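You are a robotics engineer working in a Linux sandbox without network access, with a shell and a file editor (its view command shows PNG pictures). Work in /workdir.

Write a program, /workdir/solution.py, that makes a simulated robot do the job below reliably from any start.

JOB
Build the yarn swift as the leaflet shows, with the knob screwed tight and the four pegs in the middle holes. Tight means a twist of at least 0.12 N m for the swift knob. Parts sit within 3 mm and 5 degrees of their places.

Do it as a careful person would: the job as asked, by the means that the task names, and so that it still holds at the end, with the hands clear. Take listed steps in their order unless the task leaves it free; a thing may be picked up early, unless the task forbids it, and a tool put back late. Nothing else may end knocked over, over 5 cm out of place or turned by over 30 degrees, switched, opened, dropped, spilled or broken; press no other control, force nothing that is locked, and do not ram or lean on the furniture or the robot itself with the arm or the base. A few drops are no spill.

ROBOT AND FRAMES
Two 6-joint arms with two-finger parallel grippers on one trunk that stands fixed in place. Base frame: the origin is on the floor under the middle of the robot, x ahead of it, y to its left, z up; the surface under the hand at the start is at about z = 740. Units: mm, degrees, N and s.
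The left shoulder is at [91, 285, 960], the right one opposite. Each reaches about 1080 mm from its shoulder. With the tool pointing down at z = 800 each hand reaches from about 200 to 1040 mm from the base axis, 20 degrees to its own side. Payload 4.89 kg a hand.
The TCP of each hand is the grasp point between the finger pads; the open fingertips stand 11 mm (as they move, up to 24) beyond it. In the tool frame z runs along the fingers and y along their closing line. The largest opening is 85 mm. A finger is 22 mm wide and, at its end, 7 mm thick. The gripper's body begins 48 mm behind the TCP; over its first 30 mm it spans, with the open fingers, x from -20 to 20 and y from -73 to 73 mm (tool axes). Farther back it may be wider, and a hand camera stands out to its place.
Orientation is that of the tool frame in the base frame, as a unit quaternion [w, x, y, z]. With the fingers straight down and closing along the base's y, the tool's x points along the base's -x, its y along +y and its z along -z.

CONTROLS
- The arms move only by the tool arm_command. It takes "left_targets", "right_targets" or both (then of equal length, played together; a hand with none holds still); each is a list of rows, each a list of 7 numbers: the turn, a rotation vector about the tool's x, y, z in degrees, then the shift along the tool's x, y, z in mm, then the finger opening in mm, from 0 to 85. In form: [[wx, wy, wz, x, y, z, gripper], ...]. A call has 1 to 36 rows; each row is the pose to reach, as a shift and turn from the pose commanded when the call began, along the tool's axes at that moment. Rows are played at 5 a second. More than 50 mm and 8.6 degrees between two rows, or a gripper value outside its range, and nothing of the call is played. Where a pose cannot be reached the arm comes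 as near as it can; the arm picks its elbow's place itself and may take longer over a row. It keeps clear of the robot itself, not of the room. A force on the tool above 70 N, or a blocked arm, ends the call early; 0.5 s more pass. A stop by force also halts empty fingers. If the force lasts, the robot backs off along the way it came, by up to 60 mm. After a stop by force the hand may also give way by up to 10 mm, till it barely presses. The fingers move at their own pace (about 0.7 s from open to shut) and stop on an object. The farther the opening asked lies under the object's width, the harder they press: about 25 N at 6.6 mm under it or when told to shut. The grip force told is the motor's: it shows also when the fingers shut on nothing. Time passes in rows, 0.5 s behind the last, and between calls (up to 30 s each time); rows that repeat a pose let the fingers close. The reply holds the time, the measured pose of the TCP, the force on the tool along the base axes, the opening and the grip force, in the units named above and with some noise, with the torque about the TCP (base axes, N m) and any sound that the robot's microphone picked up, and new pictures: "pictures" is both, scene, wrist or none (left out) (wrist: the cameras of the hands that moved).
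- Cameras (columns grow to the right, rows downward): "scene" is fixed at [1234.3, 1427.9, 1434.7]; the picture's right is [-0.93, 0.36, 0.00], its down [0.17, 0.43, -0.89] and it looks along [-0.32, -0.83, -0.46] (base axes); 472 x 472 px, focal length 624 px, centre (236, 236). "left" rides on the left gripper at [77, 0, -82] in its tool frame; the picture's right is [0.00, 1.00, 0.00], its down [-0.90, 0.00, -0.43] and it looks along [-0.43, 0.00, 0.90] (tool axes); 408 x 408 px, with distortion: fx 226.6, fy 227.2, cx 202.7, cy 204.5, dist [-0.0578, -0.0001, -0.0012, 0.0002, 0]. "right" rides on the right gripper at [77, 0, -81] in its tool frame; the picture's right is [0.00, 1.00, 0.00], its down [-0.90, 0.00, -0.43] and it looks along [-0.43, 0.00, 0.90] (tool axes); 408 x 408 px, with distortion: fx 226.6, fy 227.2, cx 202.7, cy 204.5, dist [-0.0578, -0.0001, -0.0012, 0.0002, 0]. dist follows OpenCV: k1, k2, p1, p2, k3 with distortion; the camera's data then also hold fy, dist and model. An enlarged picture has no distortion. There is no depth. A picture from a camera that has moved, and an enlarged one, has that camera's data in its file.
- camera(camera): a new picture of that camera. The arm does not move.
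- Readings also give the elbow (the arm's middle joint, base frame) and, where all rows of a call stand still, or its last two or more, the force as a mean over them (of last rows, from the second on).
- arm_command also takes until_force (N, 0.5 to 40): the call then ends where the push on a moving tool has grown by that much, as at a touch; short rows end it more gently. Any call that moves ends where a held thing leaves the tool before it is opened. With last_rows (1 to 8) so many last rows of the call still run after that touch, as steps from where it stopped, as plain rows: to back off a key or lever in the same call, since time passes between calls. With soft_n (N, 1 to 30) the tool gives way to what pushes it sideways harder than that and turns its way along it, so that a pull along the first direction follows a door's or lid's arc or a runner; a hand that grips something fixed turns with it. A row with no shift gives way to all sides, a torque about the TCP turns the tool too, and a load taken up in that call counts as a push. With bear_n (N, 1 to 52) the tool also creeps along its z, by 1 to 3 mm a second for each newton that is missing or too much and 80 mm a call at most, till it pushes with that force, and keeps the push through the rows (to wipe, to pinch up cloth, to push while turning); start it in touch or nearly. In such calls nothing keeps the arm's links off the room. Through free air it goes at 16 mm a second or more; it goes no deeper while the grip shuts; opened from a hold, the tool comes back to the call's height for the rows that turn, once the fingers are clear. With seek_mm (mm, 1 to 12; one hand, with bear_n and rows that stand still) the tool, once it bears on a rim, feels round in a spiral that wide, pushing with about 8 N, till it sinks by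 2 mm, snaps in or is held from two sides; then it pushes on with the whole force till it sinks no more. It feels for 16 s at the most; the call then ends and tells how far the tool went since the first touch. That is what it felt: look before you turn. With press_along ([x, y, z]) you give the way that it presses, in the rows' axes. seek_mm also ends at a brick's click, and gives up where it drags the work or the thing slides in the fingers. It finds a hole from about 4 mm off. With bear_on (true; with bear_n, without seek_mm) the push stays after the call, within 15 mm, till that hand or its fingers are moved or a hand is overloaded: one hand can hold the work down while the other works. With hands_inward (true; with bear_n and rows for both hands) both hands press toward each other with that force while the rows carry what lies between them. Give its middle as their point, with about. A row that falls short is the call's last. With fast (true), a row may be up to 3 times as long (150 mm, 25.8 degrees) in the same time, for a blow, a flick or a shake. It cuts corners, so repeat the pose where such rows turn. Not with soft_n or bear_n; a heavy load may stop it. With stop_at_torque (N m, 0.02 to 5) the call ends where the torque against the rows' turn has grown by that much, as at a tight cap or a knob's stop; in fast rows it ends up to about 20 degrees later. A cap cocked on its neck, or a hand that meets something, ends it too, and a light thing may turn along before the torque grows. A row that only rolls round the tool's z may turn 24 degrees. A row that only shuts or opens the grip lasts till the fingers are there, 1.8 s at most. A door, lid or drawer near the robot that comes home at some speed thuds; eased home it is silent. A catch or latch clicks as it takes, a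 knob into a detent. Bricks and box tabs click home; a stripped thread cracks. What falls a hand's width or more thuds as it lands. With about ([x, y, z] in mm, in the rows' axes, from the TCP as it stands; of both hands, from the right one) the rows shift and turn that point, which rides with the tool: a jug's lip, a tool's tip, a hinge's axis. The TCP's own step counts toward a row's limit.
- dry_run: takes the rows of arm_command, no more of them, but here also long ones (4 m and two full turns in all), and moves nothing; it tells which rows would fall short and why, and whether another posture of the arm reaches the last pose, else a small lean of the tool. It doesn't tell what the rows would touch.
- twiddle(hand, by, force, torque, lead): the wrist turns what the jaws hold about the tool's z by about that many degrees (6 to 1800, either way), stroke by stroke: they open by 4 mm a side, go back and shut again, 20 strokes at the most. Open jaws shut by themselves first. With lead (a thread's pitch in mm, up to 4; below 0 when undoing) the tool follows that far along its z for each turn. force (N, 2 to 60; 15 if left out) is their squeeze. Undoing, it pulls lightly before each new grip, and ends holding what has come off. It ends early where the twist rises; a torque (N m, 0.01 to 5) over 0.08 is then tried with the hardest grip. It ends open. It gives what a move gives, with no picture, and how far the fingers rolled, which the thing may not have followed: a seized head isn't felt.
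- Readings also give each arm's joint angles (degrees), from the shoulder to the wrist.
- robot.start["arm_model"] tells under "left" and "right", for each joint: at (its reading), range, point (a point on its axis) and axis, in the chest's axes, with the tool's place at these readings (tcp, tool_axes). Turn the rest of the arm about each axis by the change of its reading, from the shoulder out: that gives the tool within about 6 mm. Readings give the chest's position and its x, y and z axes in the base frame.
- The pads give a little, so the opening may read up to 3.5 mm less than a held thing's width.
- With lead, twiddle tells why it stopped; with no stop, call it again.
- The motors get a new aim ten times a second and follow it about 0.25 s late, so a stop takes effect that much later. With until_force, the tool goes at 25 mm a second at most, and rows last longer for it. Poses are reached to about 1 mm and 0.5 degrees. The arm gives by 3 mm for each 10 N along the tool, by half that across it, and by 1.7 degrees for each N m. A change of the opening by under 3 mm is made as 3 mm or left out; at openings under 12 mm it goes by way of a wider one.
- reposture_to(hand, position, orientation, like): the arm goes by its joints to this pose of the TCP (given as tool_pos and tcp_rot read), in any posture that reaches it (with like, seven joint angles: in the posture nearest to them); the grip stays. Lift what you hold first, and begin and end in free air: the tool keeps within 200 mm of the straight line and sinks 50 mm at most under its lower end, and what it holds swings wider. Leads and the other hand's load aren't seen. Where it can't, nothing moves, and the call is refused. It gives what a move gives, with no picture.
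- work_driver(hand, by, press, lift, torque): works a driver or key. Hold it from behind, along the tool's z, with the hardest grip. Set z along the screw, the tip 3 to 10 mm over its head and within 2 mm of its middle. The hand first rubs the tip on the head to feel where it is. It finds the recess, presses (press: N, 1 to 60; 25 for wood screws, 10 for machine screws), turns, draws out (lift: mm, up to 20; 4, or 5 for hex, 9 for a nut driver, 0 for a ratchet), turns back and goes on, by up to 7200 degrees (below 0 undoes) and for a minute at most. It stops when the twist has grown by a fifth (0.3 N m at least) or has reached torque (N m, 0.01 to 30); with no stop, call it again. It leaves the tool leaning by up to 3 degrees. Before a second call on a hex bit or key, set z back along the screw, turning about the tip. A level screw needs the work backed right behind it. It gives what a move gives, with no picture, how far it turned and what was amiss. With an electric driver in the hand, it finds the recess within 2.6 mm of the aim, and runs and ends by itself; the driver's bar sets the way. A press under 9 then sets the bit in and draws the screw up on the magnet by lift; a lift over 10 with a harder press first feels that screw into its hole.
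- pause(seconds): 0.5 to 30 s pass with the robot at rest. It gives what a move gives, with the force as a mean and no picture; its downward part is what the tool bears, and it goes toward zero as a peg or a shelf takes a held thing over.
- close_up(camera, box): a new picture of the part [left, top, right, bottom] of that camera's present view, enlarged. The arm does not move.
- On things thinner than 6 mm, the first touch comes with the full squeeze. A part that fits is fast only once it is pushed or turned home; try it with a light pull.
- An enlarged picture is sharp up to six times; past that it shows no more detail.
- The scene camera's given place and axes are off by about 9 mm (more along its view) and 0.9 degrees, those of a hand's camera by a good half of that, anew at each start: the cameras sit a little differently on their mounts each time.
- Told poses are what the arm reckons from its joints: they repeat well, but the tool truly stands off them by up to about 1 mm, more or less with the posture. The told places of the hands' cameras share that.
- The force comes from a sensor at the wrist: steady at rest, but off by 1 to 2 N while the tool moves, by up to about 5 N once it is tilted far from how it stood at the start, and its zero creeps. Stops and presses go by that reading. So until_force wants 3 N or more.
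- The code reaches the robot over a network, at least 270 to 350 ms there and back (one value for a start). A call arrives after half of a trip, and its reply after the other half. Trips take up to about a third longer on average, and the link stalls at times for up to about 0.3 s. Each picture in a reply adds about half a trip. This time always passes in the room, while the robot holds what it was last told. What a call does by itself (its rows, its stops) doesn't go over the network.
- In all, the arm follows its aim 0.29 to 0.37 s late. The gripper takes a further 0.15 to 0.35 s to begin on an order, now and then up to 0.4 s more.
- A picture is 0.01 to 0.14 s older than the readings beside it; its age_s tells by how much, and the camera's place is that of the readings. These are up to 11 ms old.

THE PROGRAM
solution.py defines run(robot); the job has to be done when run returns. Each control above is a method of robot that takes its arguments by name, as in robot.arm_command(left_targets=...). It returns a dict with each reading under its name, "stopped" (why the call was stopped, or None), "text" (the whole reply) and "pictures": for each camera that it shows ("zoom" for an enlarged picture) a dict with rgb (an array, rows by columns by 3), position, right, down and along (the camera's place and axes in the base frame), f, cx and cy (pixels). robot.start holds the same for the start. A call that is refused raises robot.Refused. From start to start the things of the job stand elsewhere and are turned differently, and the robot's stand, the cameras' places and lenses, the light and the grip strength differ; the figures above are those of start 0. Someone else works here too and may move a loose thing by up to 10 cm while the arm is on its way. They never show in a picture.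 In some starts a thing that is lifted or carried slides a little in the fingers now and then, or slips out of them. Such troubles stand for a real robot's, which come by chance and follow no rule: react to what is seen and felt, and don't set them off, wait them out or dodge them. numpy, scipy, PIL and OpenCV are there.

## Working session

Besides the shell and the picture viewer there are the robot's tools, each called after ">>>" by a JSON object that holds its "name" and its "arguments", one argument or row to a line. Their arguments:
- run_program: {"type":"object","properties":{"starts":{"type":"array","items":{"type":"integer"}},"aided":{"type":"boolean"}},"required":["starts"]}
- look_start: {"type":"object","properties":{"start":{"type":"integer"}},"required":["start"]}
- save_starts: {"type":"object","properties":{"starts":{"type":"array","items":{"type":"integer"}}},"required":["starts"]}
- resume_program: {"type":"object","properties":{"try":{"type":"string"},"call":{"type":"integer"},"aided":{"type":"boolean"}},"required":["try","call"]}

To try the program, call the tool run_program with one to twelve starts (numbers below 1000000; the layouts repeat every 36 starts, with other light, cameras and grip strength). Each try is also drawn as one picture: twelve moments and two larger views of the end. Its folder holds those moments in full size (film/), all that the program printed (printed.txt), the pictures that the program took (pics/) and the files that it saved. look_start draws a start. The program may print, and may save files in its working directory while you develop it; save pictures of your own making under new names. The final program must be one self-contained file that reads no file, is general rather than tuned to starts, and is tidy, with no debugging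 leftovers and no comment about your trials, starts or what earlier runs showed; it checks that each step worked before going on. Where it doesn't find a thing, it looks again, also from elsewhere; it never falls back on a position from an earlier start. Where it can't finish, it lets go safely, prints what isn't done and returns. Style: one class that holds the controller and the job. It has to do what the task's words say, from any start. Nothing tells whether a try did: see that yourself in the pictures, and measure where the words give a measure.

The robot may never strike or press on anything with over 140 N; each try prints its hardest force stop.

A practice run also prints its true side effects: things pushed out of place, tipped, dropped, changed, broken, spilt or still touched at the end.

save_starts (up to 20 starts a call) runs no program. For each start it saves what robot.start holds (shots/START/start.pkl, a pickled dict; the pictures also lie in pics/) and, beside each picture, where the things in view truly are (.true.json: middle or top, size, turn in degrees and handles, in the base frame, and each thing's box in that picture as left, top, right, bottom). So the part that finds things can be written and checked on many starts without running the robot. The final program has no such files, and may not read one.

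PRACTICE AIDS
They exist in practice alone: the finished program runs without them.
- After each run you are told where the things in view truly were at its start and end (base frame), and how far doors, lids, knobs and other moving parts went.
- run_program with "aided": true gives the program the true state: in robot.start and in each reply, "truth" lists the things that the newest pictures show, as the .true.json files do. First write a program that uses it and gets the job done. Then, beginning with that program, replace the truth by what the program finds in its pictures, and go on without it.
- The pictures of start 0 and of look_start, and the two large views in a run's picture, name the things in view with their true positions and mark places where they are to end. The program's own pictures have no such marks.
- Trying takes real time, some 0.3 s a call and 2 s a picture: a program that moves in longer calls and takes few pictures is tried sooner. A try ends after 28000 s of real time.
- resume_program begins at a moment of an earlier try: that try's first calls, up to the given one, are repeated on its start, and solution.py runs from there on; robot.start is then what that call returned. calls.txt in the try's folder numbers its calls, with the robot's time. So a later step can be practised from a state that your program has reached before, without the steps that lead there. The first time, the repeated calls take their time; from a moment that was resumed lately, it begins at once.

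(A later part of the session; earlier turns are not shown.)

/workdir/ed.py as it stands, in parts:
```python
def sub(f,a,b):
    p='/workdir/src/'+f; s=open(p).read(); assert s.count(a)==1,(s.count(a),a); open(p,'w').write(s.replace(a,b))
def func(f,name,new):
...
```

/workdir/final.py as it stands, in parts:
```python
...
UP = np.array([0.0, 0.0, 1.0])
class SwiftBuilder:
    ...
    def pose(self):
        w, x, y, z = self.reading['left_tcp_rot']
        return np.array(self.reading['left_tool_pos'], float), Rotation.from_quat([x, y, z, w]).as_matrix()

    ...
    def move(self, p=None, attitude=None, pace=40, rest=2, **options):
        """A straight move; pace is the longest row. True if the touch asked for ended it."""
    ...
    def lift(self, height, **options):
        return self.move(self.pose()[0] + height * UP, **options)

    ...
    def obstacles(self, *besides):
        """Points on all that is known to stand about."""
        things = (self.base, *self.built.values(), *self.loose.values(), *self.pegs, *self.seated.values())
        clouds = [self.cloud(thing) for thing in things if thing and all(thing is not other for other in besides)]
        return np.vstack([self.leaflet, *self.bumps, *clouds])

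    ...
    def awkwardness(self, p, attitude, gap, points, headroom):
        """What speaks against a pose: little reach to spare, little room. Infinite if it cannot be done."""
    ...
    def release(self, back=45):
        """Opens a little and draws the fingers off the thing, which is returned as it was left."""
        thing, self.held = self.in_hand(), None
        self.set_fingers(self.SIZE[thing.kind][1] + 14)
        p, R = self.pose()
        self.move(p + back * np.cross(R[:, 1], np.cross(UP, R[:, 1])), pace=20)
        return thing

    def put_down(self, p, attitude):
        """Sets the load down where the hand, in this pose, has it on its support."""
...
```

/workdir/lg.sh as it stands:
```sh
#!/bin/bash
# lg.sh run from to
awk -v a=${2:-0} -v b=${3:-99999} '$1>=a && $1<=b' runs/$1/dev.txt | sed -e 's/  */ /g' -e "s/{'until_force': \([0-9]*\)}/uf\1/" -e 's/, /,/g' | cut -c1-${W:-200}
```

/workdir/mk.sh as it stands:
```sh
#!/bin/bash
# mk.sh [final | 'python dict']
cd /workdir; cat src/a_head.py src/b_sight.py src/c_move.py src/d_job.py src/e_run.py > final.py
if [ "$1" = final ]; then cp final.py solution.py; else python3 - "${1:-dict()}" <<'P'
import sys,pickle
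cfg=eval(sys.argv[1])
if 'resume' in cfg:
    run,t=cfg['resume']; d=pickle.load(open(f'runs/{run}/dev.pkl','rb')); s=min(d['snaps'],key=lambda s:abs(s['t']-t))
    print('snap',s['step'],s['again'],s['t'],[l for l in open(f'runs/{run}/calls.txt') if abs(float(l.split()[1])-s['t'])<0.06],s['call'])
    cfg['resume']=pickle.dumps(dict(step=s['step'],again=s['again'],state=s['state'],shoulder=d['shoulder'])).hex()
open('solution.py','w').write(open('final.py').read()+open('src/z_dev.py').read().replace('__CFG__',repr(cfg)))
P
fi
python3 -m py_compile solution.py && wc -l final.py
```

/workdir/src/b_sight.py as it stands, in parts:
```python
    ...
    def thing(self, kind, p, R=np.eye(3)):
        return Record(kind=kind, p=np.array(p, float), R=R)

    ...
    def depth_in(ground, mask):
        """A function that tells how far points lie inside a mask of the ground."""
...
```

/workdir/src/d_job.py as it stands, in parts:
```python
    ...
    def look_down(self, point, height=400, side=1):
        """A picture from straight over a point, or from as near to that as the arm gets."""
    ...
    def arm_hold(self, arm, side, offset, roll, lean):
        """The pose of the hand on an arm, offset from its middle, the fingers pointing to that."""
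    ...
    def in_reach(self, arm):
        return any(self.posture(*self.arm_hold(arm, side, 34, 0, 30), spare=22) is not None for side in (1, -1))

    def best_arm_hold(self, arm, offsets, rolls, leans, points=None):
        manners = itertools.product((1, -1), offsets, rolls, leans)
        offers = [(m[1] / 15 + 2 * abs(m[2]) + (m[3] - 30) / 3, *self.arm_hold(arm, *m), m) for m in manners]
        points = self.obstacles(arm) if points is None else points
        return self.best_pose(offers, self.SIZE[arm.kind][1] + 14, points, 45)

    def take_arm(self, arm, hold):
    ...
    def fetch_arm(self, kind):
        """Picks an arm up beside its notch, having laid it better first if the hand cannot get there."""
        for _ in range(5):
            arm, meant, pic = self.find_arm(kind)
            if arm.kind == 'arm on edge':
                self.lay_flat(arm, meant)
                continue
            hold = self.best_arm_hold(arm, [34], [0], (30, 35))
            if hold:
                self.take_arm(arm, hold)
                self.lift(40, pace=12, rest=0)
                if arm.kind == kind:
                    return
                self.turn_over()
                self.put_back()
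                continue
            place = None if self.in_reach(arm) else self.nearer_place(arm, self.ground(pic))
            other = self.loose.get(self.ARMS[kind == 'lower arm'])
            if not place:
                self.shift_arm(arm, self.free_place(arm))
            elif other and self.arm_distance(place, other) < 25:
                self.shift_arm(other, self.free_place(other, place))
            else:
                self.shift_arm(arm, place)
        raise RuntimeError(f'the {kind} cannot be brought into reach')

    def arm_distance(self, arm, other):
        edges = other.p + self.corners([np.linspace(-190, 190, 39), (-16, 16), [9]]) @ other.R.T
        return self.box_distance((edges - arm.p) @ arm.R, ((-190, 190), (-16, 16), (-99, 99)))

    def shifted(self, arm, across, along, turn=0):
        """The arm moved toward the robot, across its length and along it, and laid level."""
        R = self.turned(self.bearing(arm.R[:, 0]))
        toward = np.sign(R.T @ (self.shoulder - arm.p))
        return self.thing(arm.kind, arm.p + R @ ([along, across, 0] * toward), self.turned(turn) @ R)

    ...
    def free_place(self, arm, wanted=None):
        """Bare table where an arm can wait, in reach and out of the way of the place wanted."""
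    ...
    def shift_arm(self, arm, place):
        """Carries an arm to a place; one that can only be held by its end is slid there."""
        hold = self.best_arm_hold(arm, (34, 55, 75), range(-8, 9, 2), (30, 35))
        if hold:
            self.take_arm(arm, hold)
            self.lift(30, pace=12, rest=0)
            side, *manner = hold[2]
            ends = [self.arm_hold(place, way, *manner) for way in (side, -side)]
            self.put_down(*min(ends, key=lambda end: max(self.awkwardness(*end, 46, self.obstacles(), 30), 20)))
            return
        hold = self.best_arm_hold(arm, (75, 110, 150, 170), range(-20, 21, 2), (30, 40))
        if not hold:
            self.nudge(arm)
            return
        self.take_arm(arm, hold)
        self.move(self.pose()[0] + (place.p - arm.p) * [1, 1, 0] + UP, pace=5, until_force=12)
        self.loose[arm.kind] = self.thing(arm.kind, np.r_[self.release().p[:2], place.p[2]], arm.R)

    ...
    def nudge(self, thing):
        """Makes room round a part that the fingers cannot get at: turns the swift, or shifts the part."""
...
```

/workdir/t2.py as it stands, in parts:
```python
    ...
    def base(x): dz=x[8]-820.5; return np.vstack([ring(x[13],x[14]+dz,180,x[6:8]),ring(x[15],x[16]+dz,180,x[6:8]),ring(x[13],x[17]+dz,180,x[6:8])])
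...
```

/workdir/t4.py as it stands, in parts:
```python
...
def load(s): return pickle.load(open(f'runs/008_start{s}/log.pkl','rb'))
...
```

View /workdir/tmp/m.png

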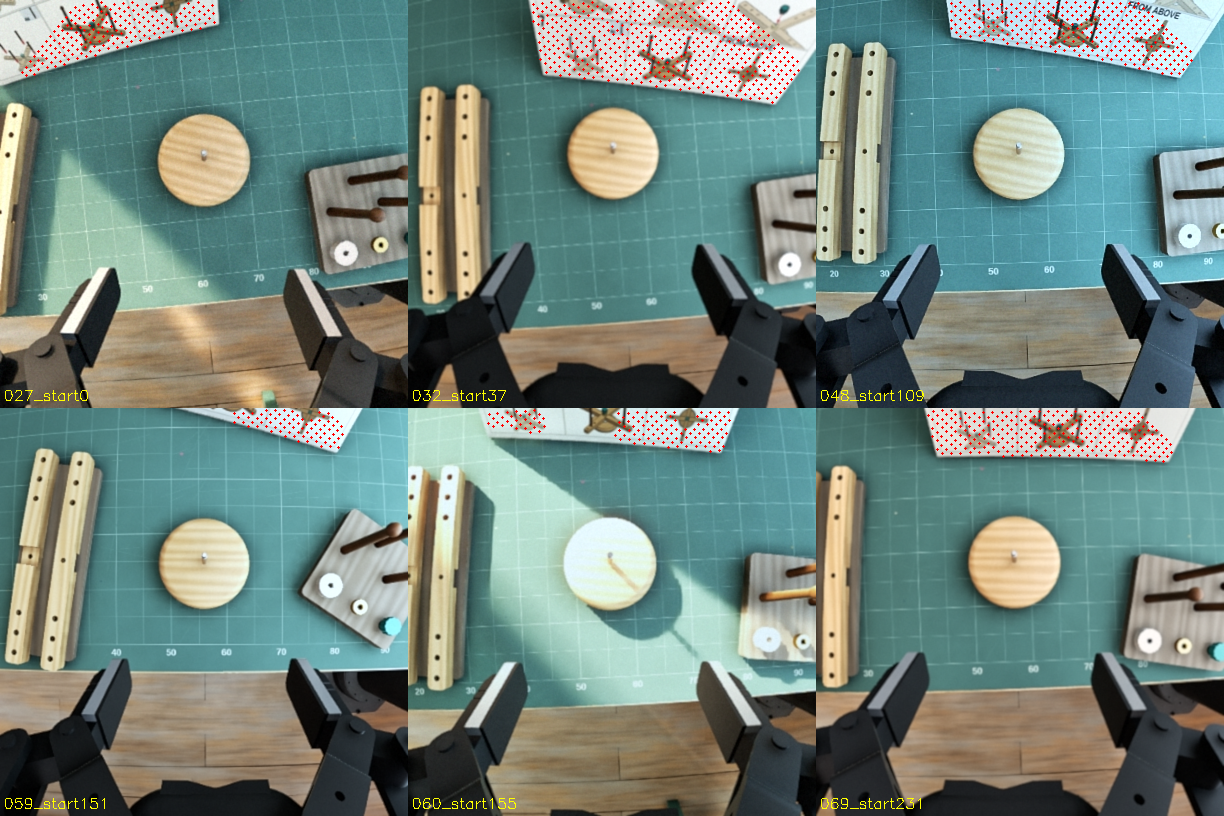

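```bash
cd /workdir && export OMP_NUM_THREADS=1 OPENBLAS_NUM_THREADS=1 && cat > p18.py <<'E'
from ed import *
sub('d_job.py','''            if not place:
                self.shift_arm(arm, self.free_place(arm))
            elif other and self.arm_distance(place, other) < 25:
                self.shift_arm(other, self.free_place(other, place))
            else:
                self.shift_arm(arm, place)
''','''            shifts = [(arm, place, None)]
            if other and self.arm_distance(place or arm, other) < 25:
                shifts = [(arm, None, None), (other, None, place or arm)][::-1 if place else 1]
            if not any(self.shift_arm(*shift) for shift in shifts):
                self.nudge(arm)
''')
func('d_job.py','free_place','''    def free_place(self, arm, wanted=None, sliding=False):
        """Bare table where an arm can wait, in reach and out of the way of the place wanted; or None."""
        ground = self.ground(self.look_down((arm.p + self.base.p) / 2, 420))
        free, bare = self.depth_in(ground, ~ground.covered), self.depth_in(ground, ground.bare)
        stations = np.linspace(-190, 190, 39)
        turns = (0,) if sliding else (0, -6, 6, -12, 12, -30, 30, -60, 60, 90)
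        places = []
        for across, along, turn in itertools.product(range(-240, 241, 8), range(-180, 181, 20), turns):
            place = self.shifted(arm, across, along, turn)
            place.p[2] = self.table
            line = place.p + np.outer(stations, place.R[:, 0])
            room = (free(line) - np.where(abs(stations) < 95, 34, 16)).min()
            if room > 2 and bare(line[11:-11]).min() > 12:
                from_base = min(np.linalg.norm(line - self.base.p, axis=1).min(), 200)
                cost = 0.05 * (abs(along) + abs(across)) + 0.3 * abs(turn) - 5 * min(room, 14) - 0.3 * from_base
                places.append((cost, place))
        others = in_the_way = self.obstacles(arm)
        if arm.p[2] < self.table + 4:
            beside = (abs((ground.grid - arm.p) @ arm.R[:, :2]) > (205, 30)).any(2)
            in_the_way = np.vstack([others, ground.grid[ground.covered & beside]])
        for _, place in sorted(places, key=lambda place: place[0]):
            if self.in_reach(place) and (not wanted or self.arm_distance(place, wanted) > 30):
                if not sliding or self.slides_freely(arm, place, in_the_way):
                    if self.best_arm_hold(place, [34], [0], (30, 35), others):
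                        return place
        return None

    def slides_freely(self, arm, place, points):
        """Whether an arm can be slid to a place without coming nearer to the points than is good."""
        points = points[points[:, 2] < arm.p[2] + 21]
        rooms = [(abs((points - p) @ place.R[:, :2]) - (190, 16)).max(1).min(initial=10)
                 for p in np.linspace(arm.p, place.p, 20)]
        return min(rooms) > rooms[0] - 2
''')
func('d_job.py','shift_arm','''    def shift_arm(self, arm, place, wanted):
        """Carries an arm to a place, or else to a free one, or slides it there by its end. False if it cannot."""
        carry = self.best_arm_hold(arm, (34, 55, 75), range(-8, 9, 2), (30, 35))
        hold = carry or self.best_arm_hold(arm, (75, 110, 150, 170), range(-20, 21, 2), (30, 40))
        if hold and not (place and (carry or self.slides_freely(arm, place, self.obstacles(arm)))):
            place = self.free_place(arm, wanted, sliding=not carry)
        if not (hold and place):
            return False
        self.take_arm(arm, hold)
        if carry:
            self.lift(30, pace=12, rest=0)
            side, *manner = hold[2]
            ends = [self.arm_hold(place, way, *manner) for way in (side, -side)]
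            self.put_down(*min(ends, key=lambda end: max(self.awkwardness(*end, 46, self.obstacles(), 30), 20)))
        else:
            self.move(self.pose()[0] + (place.p - arm.p) * [1, 1, 0] + UP, pace=5, until_force=12)
            self.loose[arm.kind] = self.thing(arm.kind, np.r_[self.release().p[:2], place.p[2]], arm.R)
        return True
''')
sub('d_job.py','''        if not hold:
            self.nudge(arm)
            return
        place = self.free_place(arm)
''','''        place = hold and self.free_place(arm)
        if not place:
            self.nudge(arm)
            return
''')
E
python3 p18.py && python3 - <<'E'
import pickle,numpy as np
from types import SimpleNamespace
d=pickle.load(open('/workdir/runs/069_start230/dev.pkl','rb'))
for s in d['snaps']:
    L=s['state']['leaflet']; s['state']['leaflet']=L[L[:,1]<300]
pickle.dump(d,open('/workdir/runs/069_start230/dev.pkl','wb'))
E
./mk.sh "dict(resume=('069_start230', 256), last=3)"
```

```text
snap 2 True 256.2 ['118 256.2 s arm_command\n'] 118
2267 final.py
```

>>> {"name": "resume_program", "arguments": {
  "try": "069_start230",
  "call": 118
}}

```text
start 230: the program ran to its end; ended at 418 s after 80 calls; force stops 0; side effects: none; picture: runs/070_start230/film.png
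truly, at the start (base frame, mm): swift base middle [824.0, 282.0, 780.0], turned -159.0 degrees; nylon bush middle [592.0, 174.0, 767.0], turned -154.0 degrees; swift arm middle [1076.0, 493.0, 758.0], turned -39.0 degrees; swift arm middle [1033.0, 440.0, 758.0], turned -39.0 degrees; brass collar middle [532.0, 145.0, 764.0], turned -154.0 degrees; swift peg middle [629.0, 114.0, 810.0], turned -154.0 degrees; swift peg middle [607.0, 54.0, 810.0], turned -154.0 degrees; swift peg middle [546.0, 74.0, 810.0], turned -154.0 degrees; swift peg middle [524.0, 13.0, 810.0], turned -154.0 degrees; swift knob middle [478.0, 119.0, 771.0], turned -154.0 degrees; swift peg board middle [560.0, 98.0, 750.0], turned -154.0 degrees
truly, at the end (base frame, mm): swift base middle [824.0, 282.0, 780.0], turned -159.0 degrees; nylon bush middle [825.0, 282.0, 779.0], turned -154.0 degrees; swift arm middle [824.0, 282.0, 795.0], turned -45.0 degrees; swift arm middle [825.0, 282.0, 795.0], turned -135.0 degrees; brass collar middle [532.0, 145.0, 764.0], turned -154.0 degrees; swift peg middle [629.0, 114.0, 810.0], turned -154.0 degrees; swift peg middle [607.0, 54.0, 810.0], turned -154.0 degrees; swift peg middle [546.0, 74.0, 810.0], turned -154.0 degrees; swift peg middle [524.0, 13.0, 810.0], turned -154.0 degrees; swift knob middle [478.0, 119.0, 771.0], turned -154.0 degrees; swift peg board middle [560.0, 98.0, 750.0], turned -154.0 degrees
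The swift is built.
```

```bash
cd /workdir && W=150 ./lg.sh 070_start230 256 380 | grep -v "settle\|set_fingers" | cut -c1-150
```

```text
 256.2 ===== lower arm on the spindle
 259.0 cmd travel<look_down<overviews [747.2,360.2,1014.1] [135. -0. 25.] g 48.7 F [-1.0,-0.7,0.9] 
 263.3 cmd travel<look_down<overviews [745.2,361.3,1013.8] [134. -0. 25.] g 85.1 F [-1.5,0.0,0.2] 
 269.3 cmd travel<look_down<overviews [742.1,264.8,1032.1] [-28. -0. 25.] g 85.1 F [0.2,-0.8,-1.2] 
 273.4 cmd travel<look_down<overviews [739.7,200.0,1044.6] [-135. -0. 25.] g 85.1 F [-1.2,0.3,-0.8] 
 273.4 site_cost 0.0 [823. 283. 741.]
 275.8 cmd travel<look_down<overviews [692.3,216.5,1044.0] [-135. 0. 25.] g 85.1 F [-1.4,-0.4,-0.1] 
 281.0 cmd travel<look_down<overviews [775.4,355.0,1026.6] [27. 0. 25.] g 85.1 F [-0.7,-0.1,-0.4] 
 285.0 cmd travel<look_down<overviews [834.2,453.4,1014.7] [141. -0. 25.] g 85.1 F [-1.9,-0.9,0.3] 
 286.8 cmd travel<look_down<overviews [884.4,454.7,1013.1] [141. 0. 25.] g 85.1 F [-1.6,-1.0,0.1] 
 291.2 cmd travel<look_down<free_place [805.4,409.8,1053.4] [138. -0. 25.] g 85.1 F [-1.4,-0.2,0.4] 
 293.5 cmd travel<look_down<free_place [806.6,392.3,1054.6] [137. 0. 25.] g 85.1 F [-2.1,-0.2,0.5] 
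 296.3 cmd travel<look_down<nudge [875.1,450.2,1033.8] [141. -0. 25.] g 85.1 F [-1.7,-0.6,0.7] 
 302.7 cmd travel<reach_in<nudge [784.6,468.9,815.2] [150. 0. 20.] g 0.0 F [-0.4,-0.6,0.3] 
 306.2 cmd reach_in<nudge<fetch_arm [785.1,469.1,769.1] [150. 0. 20.] g 0.0 F [-1.3,-1.1,0.6] uf4 
 311.4 cmd nudge<fetch_arm<fit_arm [839.6,489.2,768.7] [150. 0. 20.] g 0.0 F [-1.8,-0.6,-0.2] uf6 
 313.1 cmd nudge<fetch_arm<fit_arm [844.1,490.4,769.4] [150. 0. 20.] g 0.0 F [-1.5,-0.2,-0.1] uf6 
 316.5 cmd nudge<fetch_arm<fit_arm [843.8,490.8,814.4] [150. 0. 20.] g 0.0 F [-0.7,-0.6,0.0] uf10 
 319.1 cmd travel<look_down<overviews [877.4,446.7,1013.3] [140. -0. 25.] g 0.0 F [-1.3,-0.1,0.3] 
 328.3 cmd travel<take_arm<fetch_arm [952.4,423.4,812.9] [134. -0. 30.] g 46.5 F [-0.5,-0.4,0.9] 
 328.3 fit#14 take_arm [(12,'lower arm')] m1.00 n5 [984.3 391.8 739.4] d [ 1. 0.6 -1.1] [0. 0. 0.]
 335.1 cmd take<take<take_arm [952.3,423.2,771.0] [134. -0. 30.] g 46.5 F [-1.2,0.2,0.9] uf5 TOUCH 
 336.7 cmd take<take<take_arm [952.4,423.1,772.2] [134. -0. 30.] g 46.5 F [-1.6,-0.8,1.3] 
 340.8 cmd fetch_arm<fit_arm<build [952.2,422.8,812.5] [134. -0. 30.] g 31.9 F [-0.7,0.0,-1.1] load [983.6 390.8 781. ] 
 343.9 cmd travel<line_up<fit_arm [770.4,293.1,896.7] [135. 0. 30.] g 31.9 F [-1.4,-0.7,-0.4] load [802.3 261.5 865.2] 
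 343.9 fit#15 check_load [(13,'lower arm')] m0.94 n3 [802.8 261.3 864.4] d [ 0.5 0.3 -0.9] [-0. 0.4 0. ]
 343.9 fit#16 check_spindle [(13,'base')] m1.00 n1 [823.3 282.4 740.6] d [ 0.1 -0.1 0. ] [0. 0. 0.]
 343.9 fit#17 check_spindle [(14,'spindle')] m0.94 n1 [823.7 282.1 740.6] d [ 0.4 -0.3 0. ] [0. 0. 0.]
 346.8 cmd line_up<fit_arm<build [791.3,314.9,867.7] [135. 0. 31.] g 31.9 F [-1.8,-0.6,0.4] load [823.5 282.6 835.6] 
 352.5 cmd slide_on<slide_on<fit_arm [791.4,313.8,843.0] [135. 0. 30.] g 31.9 F [-1.4,0.4,-0.2] uf4 TOUCH load [823.8 281.8 810.8] 
 356.2 cmd slide_on<slide_on<fit_arm [790.7,314.0,819.0] [135. 0. 31.] g 31.9 F [-2.6,-0.5,7.1] uf8 load [823.4 281.9 787.3] 
 361.2 cmd release<slide_on<slide_on [791.3,313.6,861.1] [135. -0. 30.] g 46.5 F [-1.5,-0.1,0.5] 
 363.6 cmd travel<look_down<overviews [745.4,362.5,1013.3] [134. 0. 25.] g 46.5 F [-1.5,-0.2,-0.2] 
 365.5 ===== upper arm crosswise
 368.6 cmd travel<look_down<overviews [878.2,410.6,1014.1] [138. 0. 25.] g 85.1 F [-1.8,-0.1,0.9] 
 374.9 cmd travel<take_arm<fetch_arm [926.8,363.3,812.3] [143. -0. 30.] g 46.5 F [-1.5,-1.0,0.1] 
 374.9 fit#24 take_arm [(18,'upper arm')] m1.00 n4 [962.3 335.9 739.3] d [ 1.3 0.2 -1.3] [ 0. 0. -0.]
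```

```bash
cd /workdir && ./mk.sh && python3 unused.py && awk 'length>120' final.py && cp -r src src_v11
```

```text
2267 final.py
['SwiftBuilder', 'Dev'] ['run', 'run']
dups set()
undefined set()
stored only set()
dups set()
undefined {'turned', 'find_disc', 'heading', 'mount', 'axes', 'robot', 'fingertip', 'table', 'held', 'pose', 'attitude', 'obstacles', '__dict__', 'pegs', 'taken_at', 'SIZE', 'base', 'lift', 'move', 'ncall', 'best_pose', 'bearing', 'thing', 'put_down', 'in_hand', 'gap', 'posture', 'reach_in'}
stored only {'shoulder'}
unused local __init__ {'start', 'Refused'}
```

>>> {"name": "run_program", "arguments": {
  "starts": [230,255,256,257,258,259,260,261,262,263,264,265]
}}

```text
start 230: the program ran to its end; ended at 696 s after 280 calls; force stops 0; side effects: none; picture: runs/071_start230/film.png
truly, at the start (base frame, mm): swift base middle [824.0, 282.0, 780.0], turned -159.0 degrees; nylon bush middle [592.0, 174.0, 767.0], turned -154.0 degrees; swift arm middle [1076.0, 493.0, 758.0], turned -39.0 degrees; swift arm middle [1033.0, 440.0, 758.0], turned -39.0 degrees; brass collar middle [532.0, 145.0, 764.0], turned -154.0 degrees; swift peg middle [629.0, 114.0, 810.0], turned -154.0 degrees; swift peg middle [607.0, 54.0, 810.0], turned -154.0 degrees; swift peg middle [546.0, 74.0, 810.0], turned -154.0 degrees; swift peg middle [524.0, 13.0, 810.0], turned -154.0 degrees; swift knob middle [478.0, 119.0, 771.0], turned -154.0 degrees; swift peg board middle [560.0, 98.0, 750.0], turned -154.0 degrees
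truly, at the end (base frame, mm): swift base middle [824.0, 282.0, 780.0], turned -163.0 degrees; nylon bush middle [824.0, 282.0, 779.0], turned -158.0 degrees; swift arm middle [824.0, 282.0, 795.0], turned -42.0 degrees; swift arm middle [824.0, 282.0, 795.0], turned -132.0 degrees; brass collar middle [824.0, 282.0, 808.0], turned -176.0 degrees; swift peg middle [925.0, 192.0, 854.0], turned 155.0 degrees; swift peg middle [914.0, 383.0, 853.0], turned -152.0 degrees; swift peg middle [734.0, 181.0, 854.0], turned -152.0 degrees; swift peg middle [723.0, 372.0, 853.0], turned -154.0 degrees; swift knob middle [824.0, 282.0, 825.0], turned 128.0 degrees; swift peg board middle [560.0, 98.0, 750.0], turned -154.0 degrees
The swift is built.

start 255: the program ran to its end; ended at 811 s after 321 calls; force stops 0; side effects: none; picture: runs/071_start255/film.png
truly, at the start (base frame, mm): swift base middle [840.0, 234.0, 780.0], turned -113.0 degrees; nylon bush middle [623.0, 170.0, 767.0], turned -148.0 degrees; swift arm middle [1113.0, 487.0, 758.0], turned -53.0 degrees; swift arm middle [1059.0, 446.0, 758.0], turned -53.0 degrees; brass collar middle [567.0, 135.0, 764.0], turned -148.0 degrees; swift peg middle [666.0, 115.0, 810.0], turned -148.0 degrees; swift peg middle [651.0, 52.0, 810.0], turned -148.0 degrees; swift peg middle [588.0, 65.0, 810.0], turned -148.0 degrees; swift peg middle [573.0, 3.0, 810.0], turned -148.0 degrees; swift knob middle [516.0, 103.0, 771.0], turned -148.0 degrees; swift peg board middle [599.0, 90.0, 750.0], turned -148.0 degrees
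truly, at the end (base frame, mm): swift base middle [838.0, 234.0, 780.0], turned -114.0 degrees; nylon bush middle [838.0, 234.0, 779.0], turned -148.0 degrees; swift arm middle [838.0, 234.0, 795.0], turned -70.0 degrees; swift arm middle [838.0, 234.0, 795.0], turned 20.0 degrees; brass collar middle [838.0, 234.0, 808.0], turned -108.0 degrees; swift peg middle [965.0, 281.0, 853.0], turned 150.0 degrees; swift peg middle [885.0, 108.0, 853.0], turned 152.0 degrees; swift peg middle [791.0, 361.0, 853.0], turned -148.0 degrees; swift peg middle [712.0, 187.0, 854.0], turned -147.0 degrees; swift knob middle [838.0, 234.0, 825.0], turned 94.0 degrees; swift peg board middle [599.0, 90.0, 750.0], turned -148.0 degrees
The swift is built.

start 256: the program ran to its end; ended at 859 s after 344 calls; force stops 0; side effects: none; picture: runs/071_start256/film.png
truly, at the start (base frame, mm): swift base middle [833.0, 256.0, 780.0], turned -124.0 degrees; nylon bush middle [581.0, 199.0, 767.0], turned -145.0 degrees; swift arm middle [1109.0, 540.0, 758.0], turned -36.0 degrees; swift arm middle [1069.0, 485.0, 758.0], turned -36.0 degrees; brass collar middle [527.0, 161.0, 764.0], turned -145.0 degrees; swift peg middle [627.0, 146.0, 810.0], turned -145.0 degrees; swift peg middle [616.0, 82.0, 810.0], turned -145.0 degrees; swift peg middle [552.0, 93.0, 810.0], turned -145.0 degrees; swift peg middle [541.0, 29.0, 810.0], turned -145.0 degrees; swift knob middle [478.0, 126.0, 771.0], turned -145.0 degrees; swift peg board middle [562.0, 118.0, 750.0], turned -145.0 degrees
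truly, at the end (base frame, mm): swift base middle [866.0, 222.0, 780.0], turned -129.0 degrees; nylon bush middle [866.0, 222.0, 779.0], turned -152.0 degrees; swift arm middle [866.0, 222.0, 795.0], turned 3.0 degrees; swift arm middle [866.0, 222.0, 795.0], turned -86.0 degrees; brass collar middle [866.0, 222.0, 808.0], turned -133.0 degrees; swift peg middle [1001.0, 229.0, 854.0], turned 126.0 degrees; swift peg middle [874.0, 88.0, 854.0], turned 172.0 degrees; swift peg middle [858.0, 357.0, 853.0], turned -143.0 degrees; swift peg middle [731.0, 216.0, 853.0], turned -143.0 degrees; swift knob middle [866.0, 222.0, 825.0], turned 76.0 degrees; swift peg board middle [562.0, 118.0, 750.0], turned -145.0 degrees
The swift is built.

start 257: the program ran to its end; ended at 838 s after 326 calls; force stops 0; side effects: none; picture: runs/071_start257/film.png
truly, at the start (base frame, mm): swift base middle [909.0, 347.0, 780.0], turned -142.0 degrees; nylon bush middle [613.0, 223.0, 767.0], turned -137.0 degrees; swift arm middle [1095.0, 545.0, 758.0], turned -43.0 degrees; swift arm middle [1049.0, 495.0, 758.0], turned -43.0 degrees; brass collar middle [565.0, 178.0, 764.0], turned -137.0 degrees; swift peg middle [666.0, 177.0, 810.0], turned -137.0 degrees; swift peg middle [663.0, 113.0, 810.0], turned -137.0 degrees; swift peg middle [599.0, 114.0, 810.0], turned -137.0 degrees; swift peg middle [596.0, 50.0, 810.0], turned -137.0 degrees; swift knob middle [521.0, 137.0, 771.0], turned -137.0 degrees; swift peg board middle [605.0, 141.0, 750.0], turned -137.0 degrees
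truly, at the end (base frame, mm): swift base middle [908.0, 347.0, 780.0], turned -143.0 degrees; swift arm middle [908.0, 347.0, 795.0], turned -20.0 degrees; swift arm middle [908.0, 347.0, 795.0], turned 70.0 degrees; brass collar middle [908.0, 347.0, 808.0], turned -147.0 degrees; swift peg middle [1035.0, 301.0, 853.0], turned 124.0 degrees; swift peg middle [953.0, 474.0, 854.0], turned 172.0 degrees; swift peg middle [863.0, 220.0, 853.0], turned -136.0 degrees; swift peg middle [781.0, 393.0, 853.0], turned -138.0 degrees; swift knob middle [908.0, 347.0, 825.0], turned 60.0 degrees; swift peg board middle [605.0, 141.0, 750.0], turned -137.0 degrees
The swift is built.

start 258: the program ran to its end; ended at 858 s after 365 calls; force stops 0; side effects: none; picture: runs/071_start258/film.png
truly, at the start (base frame, mm): swift base middle [899.0, 272.0, 780.0], turned -104.0 degrees; nylon bush middle [557.0, 155.0, 767.0], turned -131.0 degrees; swift arm middle [1074.0, 489.0, 758.0], turned -54.0 degrees; swift arm middle [1018.0, 449.0, 758.0], turned -54.0 degrees; brass collar middle [514.0, 106.0, 764.0], turned -131.0 degrees; swift peg middle [615.0, 115.0, 810.0], turned -131.0 degrees; swift peg middle [618.0, 50.0, 810.0], turned -131.0 degrees; swift peg middle [554.0, 45.0, 810.0], turned -131.0 degrees; swift peg middle [557.0, -19.0, 810.0], turned -131.0 degrees; swift knob middle [474.0, 61.0, 771.0], turned -131.0 degrees; swift peg board middle [558.0, 73.0, 750.0], turned -131.0 degrees
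truly, at the end (base frame, mm): swift base middle [881.0, 305.0, 780.0], turned -114.0 degrees; nylon bush middle [881.0, 305.0, 779.0], turned -148.0 degrees; swift arm middle [881.0, 305.0, 795.0], turned -29.0 degrees; swift arm middle [881.0, 305.0, 795.0], turned -119.0 degrees; brass collar middle [881.0, 305.0, 808.0], turned -161.0 degrees; swift peg middle [1000.0, 240.0, 854.0], turned 145.0 degrees; swift peg middle [946.0, 424.0, 853.0], turned -172.0 degrees; swift peg middle [816.0, 187.0, 854.0], turned -130.0 degrees; swift peg middle [763.0, 370.0, 854.0], turned -132.0 degrees; swift knob middle [881.0, 305.0, 825.0], turned 124.0 degrees; swift peg board middle [558.0, 73.0, 750.0], turned -131.0 degrees
upper arm crosswise: the upper arm has left the fingers
The swift is built.

start 259: the program ran to its end; ended at 725 s after 286 calls; force stops 0; side effects: none; picture: runs/071_start259/film.png
truly, at the start (base frame, mm): swift base middle [830.0, 288.0, 780.0], turned -133.0 degrees; nylon bush middle [653.0, 166.0, 767.0], turned -168.0 degrees; swift arm middle [1059.0, 493.0, 758.0], turned -54.0 degrees; swift arm middle [1004.0, 453.0, 758.0], turned -54.0 degrees; brass collar middle [589.0, 153.0, 764.0], turned -168.0 degrees; swift peg middle [675.0, 99.0, 810.0], turned -168.0 degrees; swift peg middle [639.0, 46.0, 810.0], turned -168.0 degrees; swift peg middle [585.0, 80.0, 810.0], turned -168.0 degrees; swift peg middle [549.0, 27.0, 810.0], turned -168.0 degrees; swift knob middle [530.0, 140.0, 771.0], turned -168.0 degrees; swift peg board middle [604.0, 100.0, 750.0], turned -168.0 degrees
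truly, at the end (base frame, mm): swift base middle [829.0, 288.0, 780.0], turned -135.0 degrees; nylon bush middle [830.0, 288.0, 779.0], turned -176.0 degrees; swift arm middle [829.0, 288.0, 795.0], turned -55.0 degrees; swift arm middle [829.0, 288.0, 795.0], turned 34.0 degrees; brass collar middle [829.0, 288.0, 808.0], turned -162.0 degrees; swift peg middle [941.0, 364.0, 854.0], turned 158.0 degrees; swift peg middle [906.0, 177.0, 853.0], turned 159.0 degrees; swift peg middle [753.0, 400.0, 853.0], turned -168.0 degrees; swift peg middle [718.0, 212.0, 853.0], turned -167.0 degrees; swift knob middle [829.0, 288.0, 825.0], turned 105.0 degrees; swift peg board middle [604.0, 100.0, 750.0], turned -168.0 degrees
The swift is built.

start 260: the program ran to its end; ended at 819 s after 325 calls; force stops 0; side effects: none; picture: runs/071_start260/film.png
truly, at the start (base frame, mm): swift base middle [821.0, 339.0, 780.0], turned -116.0 degrees; nylon bush middle [539.0, 280.0, 767.0], turned -146.0 degrees; swift arm middle [1055.0, 600.0, 758.0], turned -57.0 degrees; swift arm middle [998.0, 564.0, 758.0], turned -57.0 degrees; brass collar middle [485.0, 243.0, 764.0], turned -146.0 degrees; swift peg middle [584.0, 226.0, 810.0], turned -146.0 degrees; swift peg middle [571.0, 163.0, 810.0], turned -146.0 degrees; swift peg middle [508.0, 174.0, 810.0], turned -146.0 degrees; swift peg middle [495.0, 111.0, 810.0], turned -146.0 degrees; swift knob middle [435.0, 210.0, 771.0], turned -146.0 degrees; swift peg board middle [519.0, 200.0, 750.0], turned -146.0 degrees
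truly, at the end (base frame, mm): swift base middle [821.0, 339.0, 780.0], turned -116.0 degrees; nylon bush middle [822.0, 339.0, 779.0], turned -141.0 degrees; swift arm middle [822.0, 339.0, 795.0], turned -60.0 degrees; swift arm middle [822.0, 339.0, 795.0], turned 30.0 degrees; brass collar middle [821.0, 339.0, 808.0], turned 171.0 degrees; swift peg middle [939.0, 406.0, 853.0], turned -176.0 degrees; swift peg middle [889.0, 222.0, 853.0], turned -145.0 degrees; swift peg middle [754.0, 455.0, 853.0], turned -145.0 degrees; swift peg middle [705.0, 271.0, 854.0], turned -145.0 degrees; swift knob middle [821.0, 339.0, 825.0], turned 105.0 degrees; swift peg board middle [519.0, 200.0, 750.0], turned -146.0 degrees
The swift is built.

start 261: the program ran to its end; ended at 869 s after 355 calls; force stops 0; side effects: none; picture: runs/071_start261/film.png
truly, at the start (base frame, mm): swift base middle [814.0, 444.0, 780.0], turned -143.0 degrees; nylon bush middle [513.0, 290.0, 767.0], turned -139.0 degrees; swift arm middle [1019.0, 611.0, 758.0], turned -59.0 degrees; swift arm middle [961.0, 575.0, 758.0], turned -59.0 degrees; brass collar middle [463.0, 248.0, 764.0], turned -139.0 degrees; swift peg middle [564.0, 242.0, 810.0], turned -139.0 degrees; swift peg middle [558.0, 178.0, 810.0], turned -139.0 degrees; swift peg middle [494.0, 182.0, 810.0], turned -139.0 degrees; swift peg middle [489.0, 118.0, 810.0], turned -139.0 degrees; swift knob middle [418.0, 209.0, 771.0], turned -139.0 degrees; swift peg board middle [502.0, 208.0, 750.0], turned -139.0 degrees
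truly, at the end (base frame, mm): swift base middle [811.0, 444.0, 780.0], turned -166.0 degrees; nylon bush middle [811.0, 443.0, 779.0], turned -168.0 degrees; swift arm middle [811.0, 444.0, 795.0], turned -70.0 degrees; swift arm middle [811.0, 444.0, 795.0], turned 20.0 degrees; brass collar middle [811.0, 444.0, 808.0], turned 158.0 degrees; swift peg middle [938.0, 490.0, 854.0], turned -171.0 degrees; swift peg middle [857.0, 317.0, 853.0], turned -138.0 degrees; swift peg middle [765.0, 571.0, 853.0], turned -138.0 degrees; swift peg middle [685.0, 398.0, 854.0], turned -139.0 degrees; swift knob middle [811.0, 444.0, 825.0], turned 84.0 degrees; swift peg board middle [502.0, 208.0, 750.0], turned -139.0 degrees
lower arm on the spindle: the lower arm has left the fingers
The swift is built.

start 262: the program ran to its end; ended at 859 s after 336 calls; force stops 0; side effects: none; picture: runs/071_start262/film.png
truly, at the start (base frame, mm): swift base middle [809.0, 308.0, 780.0], turned -120.0 degrees; nylon bush middle [552.0, 204.0, 767.0], turned -155.0 degrees; swift arm middle [1062.0, 546.0, 758.0], turned -64.0 degrees; swift arm middle [1001.0, 516.0, 758.0], turned -64.0 degrees; brass collar middle [492.0, 176.0, 764.0], turned -155.0 degrees; swift peg middle [588.0, 143.0, 810.0], turned -155.0 degrees; swift peg middle [565.0, 83.0, 810.0], turned -155.0 degrees; swift peg middle [504.0, 104.0, 810.0], turned -155.0 degrees; swift peg middle [482.0, 44.0, 810.0], turned -155.0 degrees; swift knob middle [438.0, 150.0, 771.0], turned -155.0 degrees; swift peg board middle [519.0, 128.0, 750.0], turned -155.0 degrees
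truly, at the end (base frame, mm): swift base middle [809.0, 308.0, 780.0], turned -131.0 degrees; nylon bush middle [810.0, 308.0, 779.0], turned -165.0 degrees; swift arm middle [809.0, 308.0, 795.0], turned -71.0 degrees; swift arm middle [809.0, 308.0, 795.0], turned 20.0 degrees; brass collar middle [809.0, 308.0, 808.0], turned 155.0 degrees; swift peg middle [682.0, 263.0, 854.0], turned -154.0 degrees; swift peg middle [854.0, 181.0, 853.0], turned -155.0 degrees; swift peg middle [765.0, 436.0, 853.0], turned -154.0 degrees; swift peg middle [937.0, 353.0, 853.0], turned -172.0 degrees; swift knob middle [809.0, 308.0, 825.0], turned 79.0 degrees; swift peg board middle [519.0, 128.0, 750.0], turned -155.0 degrees
The swift is built.

start 263: the program ran to its end; ended at 870 s after 346 calls; force stops 0; side effects: none; picture: runs/071_start263/film.png
truly, at the start (base frame, mm): swift base middle [867.0, 250.0, 780.0], turned -139.0 degrees; nylon bush middle [588.0, 166.0, 767.0], turned -142.0 degrees; swift arm middle [1114.0, 498.0, 758.0], turned -51.0 degrees; swift arm middle [1061.0, 455.0, 758.0], turned -51.0 degrees; brass collar middle [536.0, 126.0, 764.0], turned -142.0 degrees; swift peg middle [636.0, 116.0, 810.0], turned -142.0 degrees; swift peg middle [628.0, 52.0, 810.0], turned -142.0 degrees; swift peg middle [564.0, 59.0, 810.0], turned -142.0 degrees; swift peg middle [555.0, -5.0, 810.0], turned -142.0 degrees; swift knob middle [488.0, 89.0, 771.0], turned -142.0 degrees; swift peg board middle [573.0, 85.0, 750.0], turned -142.0 degrees
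truly, at the end (base frame, mm): swift base middle [867.0, 250.0, 780.0], turned -139.0 degrees; nylon bush middle [866.0, 250.0, 779.0], turned -137.0 degrees; swift arm middle [867.0, 250.0, 795.0], turned -50.0 degrees; swift arm middle [867.0, 250.0, 795.0], turned 40.0 degrees; brass collar middle [867.0, 250.0, 808.0], turned -93.0 degrees; swift peg middle [953.0, 146.0, 853.0], turned 139.0 degrees; swift peg middle [971.0, 336.0, 854.0], turned 167.0 degrees; swift peg middle [763.0, 164.0, 854.0], turned -142.0 degrees; swift peg middle [780.0, 353.0, 854.0], turned -142.0 degrees; swift knob middle [867.0, 250.0, 825.0], turned 122.0 degrees; swift peg board middle [573.0, 85.0, 750.0], turned -142.0 degrees
collar on the spindle: the fingers missed the collar
The swift is built.

start 264: the program ran to its end; ended at 673 s after 279 calls; force stops 0; side effects: none; picture: runs/071_start264/film.png
truly, at the start (base frame, mm): swift base middle [821.0, 422.0, 780.0], turned -115.0 degrees; nylon bush middle [456.0, 314.0, 767.0], turned -121.0 degrees; swift arm middle [1014.0, 625.0, 758.0], turned -45.0 degrees; swift arm middle [966.0, 577.0, 758.0], turned -45.0 degrees; brass collar middle [422.0, 257.0, 764.0], turned -121.0 degrees; swift peg middle [520.0, 284.0, 810.0], turned -121.0 degrees; swift peg middle [535.0, 222.0, 810.0], turned -121.0 degrees; swift peg middle [472.0, 205.0, 810.0], turned -121.0 degrees; swift peg middle [487.0, 142.0, 810.0], turned -121.0 degrees; swift knob middle [391.0, 206.0, 771.0], turned -121.0 degrees; swift peg board middle [471.0, 233.0, 750.0], turned -121.0 degrees
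truly, at the end (base frame, mm): swift base middle [820.0, 423.0, 780.0], turned -127.0 degrees; nylon bush middle [820.0, 423.0, 779.0], turned -133.0 degrees; swift arm middle [821.0, 423.0, 795.0], turned -13.0 degrees; swift arm middle [821.0, 423.0, 795.0], turned -103.0 degrees; brass collar middle [820.0, 423.0, 808.0], turned -144.0 degrees; swift peg middle [952.0, 393.0, 854.0], turned 179.0 degrees; swift peg middle [850.0, 554.0, 853.0], turned -117.0 degrees; swift peg middle [791.0, 291.0, 853.0], turned -124.0 degrees; swift peg middle [689.0, 453.0, 854.0], turned -121.0 degrees; swift knob middle [820.0, 423.0, 825.0], turned 131.0 degrees; swift peg board middle [471.0, 233.0, 750.0], turned -121.0 degrees
The swift is built.

start 265: the program ran to its end; ended at 720 s after 293 calls; force stops 0; side effects: none; picture: runs/071_start265/film.png
truly, at the start (base frame, mm): swift base middle [817.0, 294.0, 780.0], turned -142.0 degrees; nylon bush middle [566.0, 216.0, 767.0], turned -155.0 degrees; swift arm middle [1041.0, 549.0, 758.0], turned -51.0 degrees; swift arm middle [988.0, 506.0, 758.0], turned -51.0 degrees; brass collar middle [506.0, 188.0, 764.0], turned -155.0 degrees; swift peg middle [602.0, 156.0, 810.0], turned -155.0 degrees; swift peg middle [580.0, 96.0, 810.0], turned -155.0 degrees; swift peg middle [519.0, 117.0, 810.0], turned -155.0 degrees; swift peg middle [497.0, 56.0, 810.0], turned -155.0 degrees; swift knob middle [452.0, 162.0, 771.0], turned -155.0 degrees; swift peg board middle [533.0, 140.0, 750.0], turned -155.0 degrees
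truly, at the end (base frame, mm): swift base middle [817.0, 294.0, 780.0], turned -144.0 degrees; nylon bush middle [817.0, 294.0, 779.0], turned -156.0 degrees; swift arm middle [817.0, 294.0, 795.0], turned -52.0 degrees; swift arm middle [817.0, 294.0, 795.0], turned -142.0 degrees; brass collar middle [817.0, 294.0, 808.0], turned 174.0 degrees; swift peg middle [901.0, 188.0, 853.0], turned -154.0 degrees; swift peg middle [923.0, 378.0, 854.0], turned -159.0 degrees; swift peg middle [711.0, 210.0, 853.0], turned -153.0 degrees; swift peg middle [733.0, 400.0, 853.0], turned -155.0 degrees; swift knob middle [817.0, 294.0, 825.0], turned 117.0 degrees; swift peg board middle [533.0, 140.0, 750.0], turned -155.0 degrees
upper arm crosswise: the upper arm has left the fingers
The swift is built.
```

```bash
cd /workdir && ./mk.sh final && cmp final.py solution.py && awk 'length>120' solution.py; grep -n "open(\|pickle\|truth\|CFG\|Dev\b\|import \|print(" solution.py; grep -n "#" solution.py | grep -v "# ------" | cut -c1-170; grep -c "^class " solution.py
```

```text
2267 final.py
2:import itertools
3:from functools import partial
4:from types import SimpleNamespace as Record
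6:import cv2
7:import numpy as np
8:from scipy import ndimage
9:from scipy.optimize import least_squares
10:from scipy.spatial.transform import Rotation
2229:                print(f'done: {name}')
2232:                print(f'{name}: {trouble}')
2254:        print('not done: ' + '; '.join(name for name, _ in steps) if steps else 'The swift is built.')
26:    # Outlines: convex solids as lists of (radius, height), rims as (x, radius, height).
50:    # Length, width and height of each part, and where its underside belongs over the table.
56:    SHOULDER, TIP = 105.5, 121.5    # of a peg, under the middle of its ball
57:    YIELD = 5                       # how far the hand runs on, and the swift gives, till a peg's touch is felt
58:    EYE = (77, 0, -82)              # the camera's place in the tool frame
59:    SUPPORTS = (20, 0, 9, 32)       # peg board, table, arm board, base
60:    PITCH, TIGHT = 1.25, 0.2        # the knob's thread, and the twist to give it
61:    AWKWARD = 25                    # the cost from which on the base had better stand elsewhere
69:        self.mount = np.zeros(6)    # shift and turn of the camera against its told place
72:        self.held = None            # the load, in the tool frame
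73:        self.taken_at = None        # the pose of the hand where it took the load
74:        self.loose = {}             # parts that wait, where they were last seen
75:        self.pegs = []              # pegs that stand in their board
76:        self.built = {}             # parts on the spindle
77:        self.seated = {}            # pegs in the arms, by (arm, side)
79:        self.bumps = []             # where the fingertips met something unforeseen
80:        self.setbacks = []          # poses of the hand in which the present step has failed
367:                offset -= np.clip(np.median(offset[found]), -1.2, 1.2)    # blur makes dark things look smaller
953:        # The pads centre the thing and square it to themselves.
1107:        # Wood and floor can be as pale as paper, but only the leaflet reaches out behind the mat.
1251:        ahead = max(21 - height, 7)    # leaning pads hold a thin part only with their low corner
1264:        aslant = kind == 'knob' and attitude[2] > 0    # the knob can be turned only if it is held square
1388:        # An arm that lies aslant rolls level between the pads.
1620:                self.move(*self.carrying(self.in_hand().p, self.attitude()[0]), until_force=8)    # level again
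1826:        if near.match < 0.6:    # it may stand on its tip, beside its hole
1980:        if thing.kind in self.DISCS and self.middle(thing)[2] > hub.p[2] + 18:    # it would ride along
1
```

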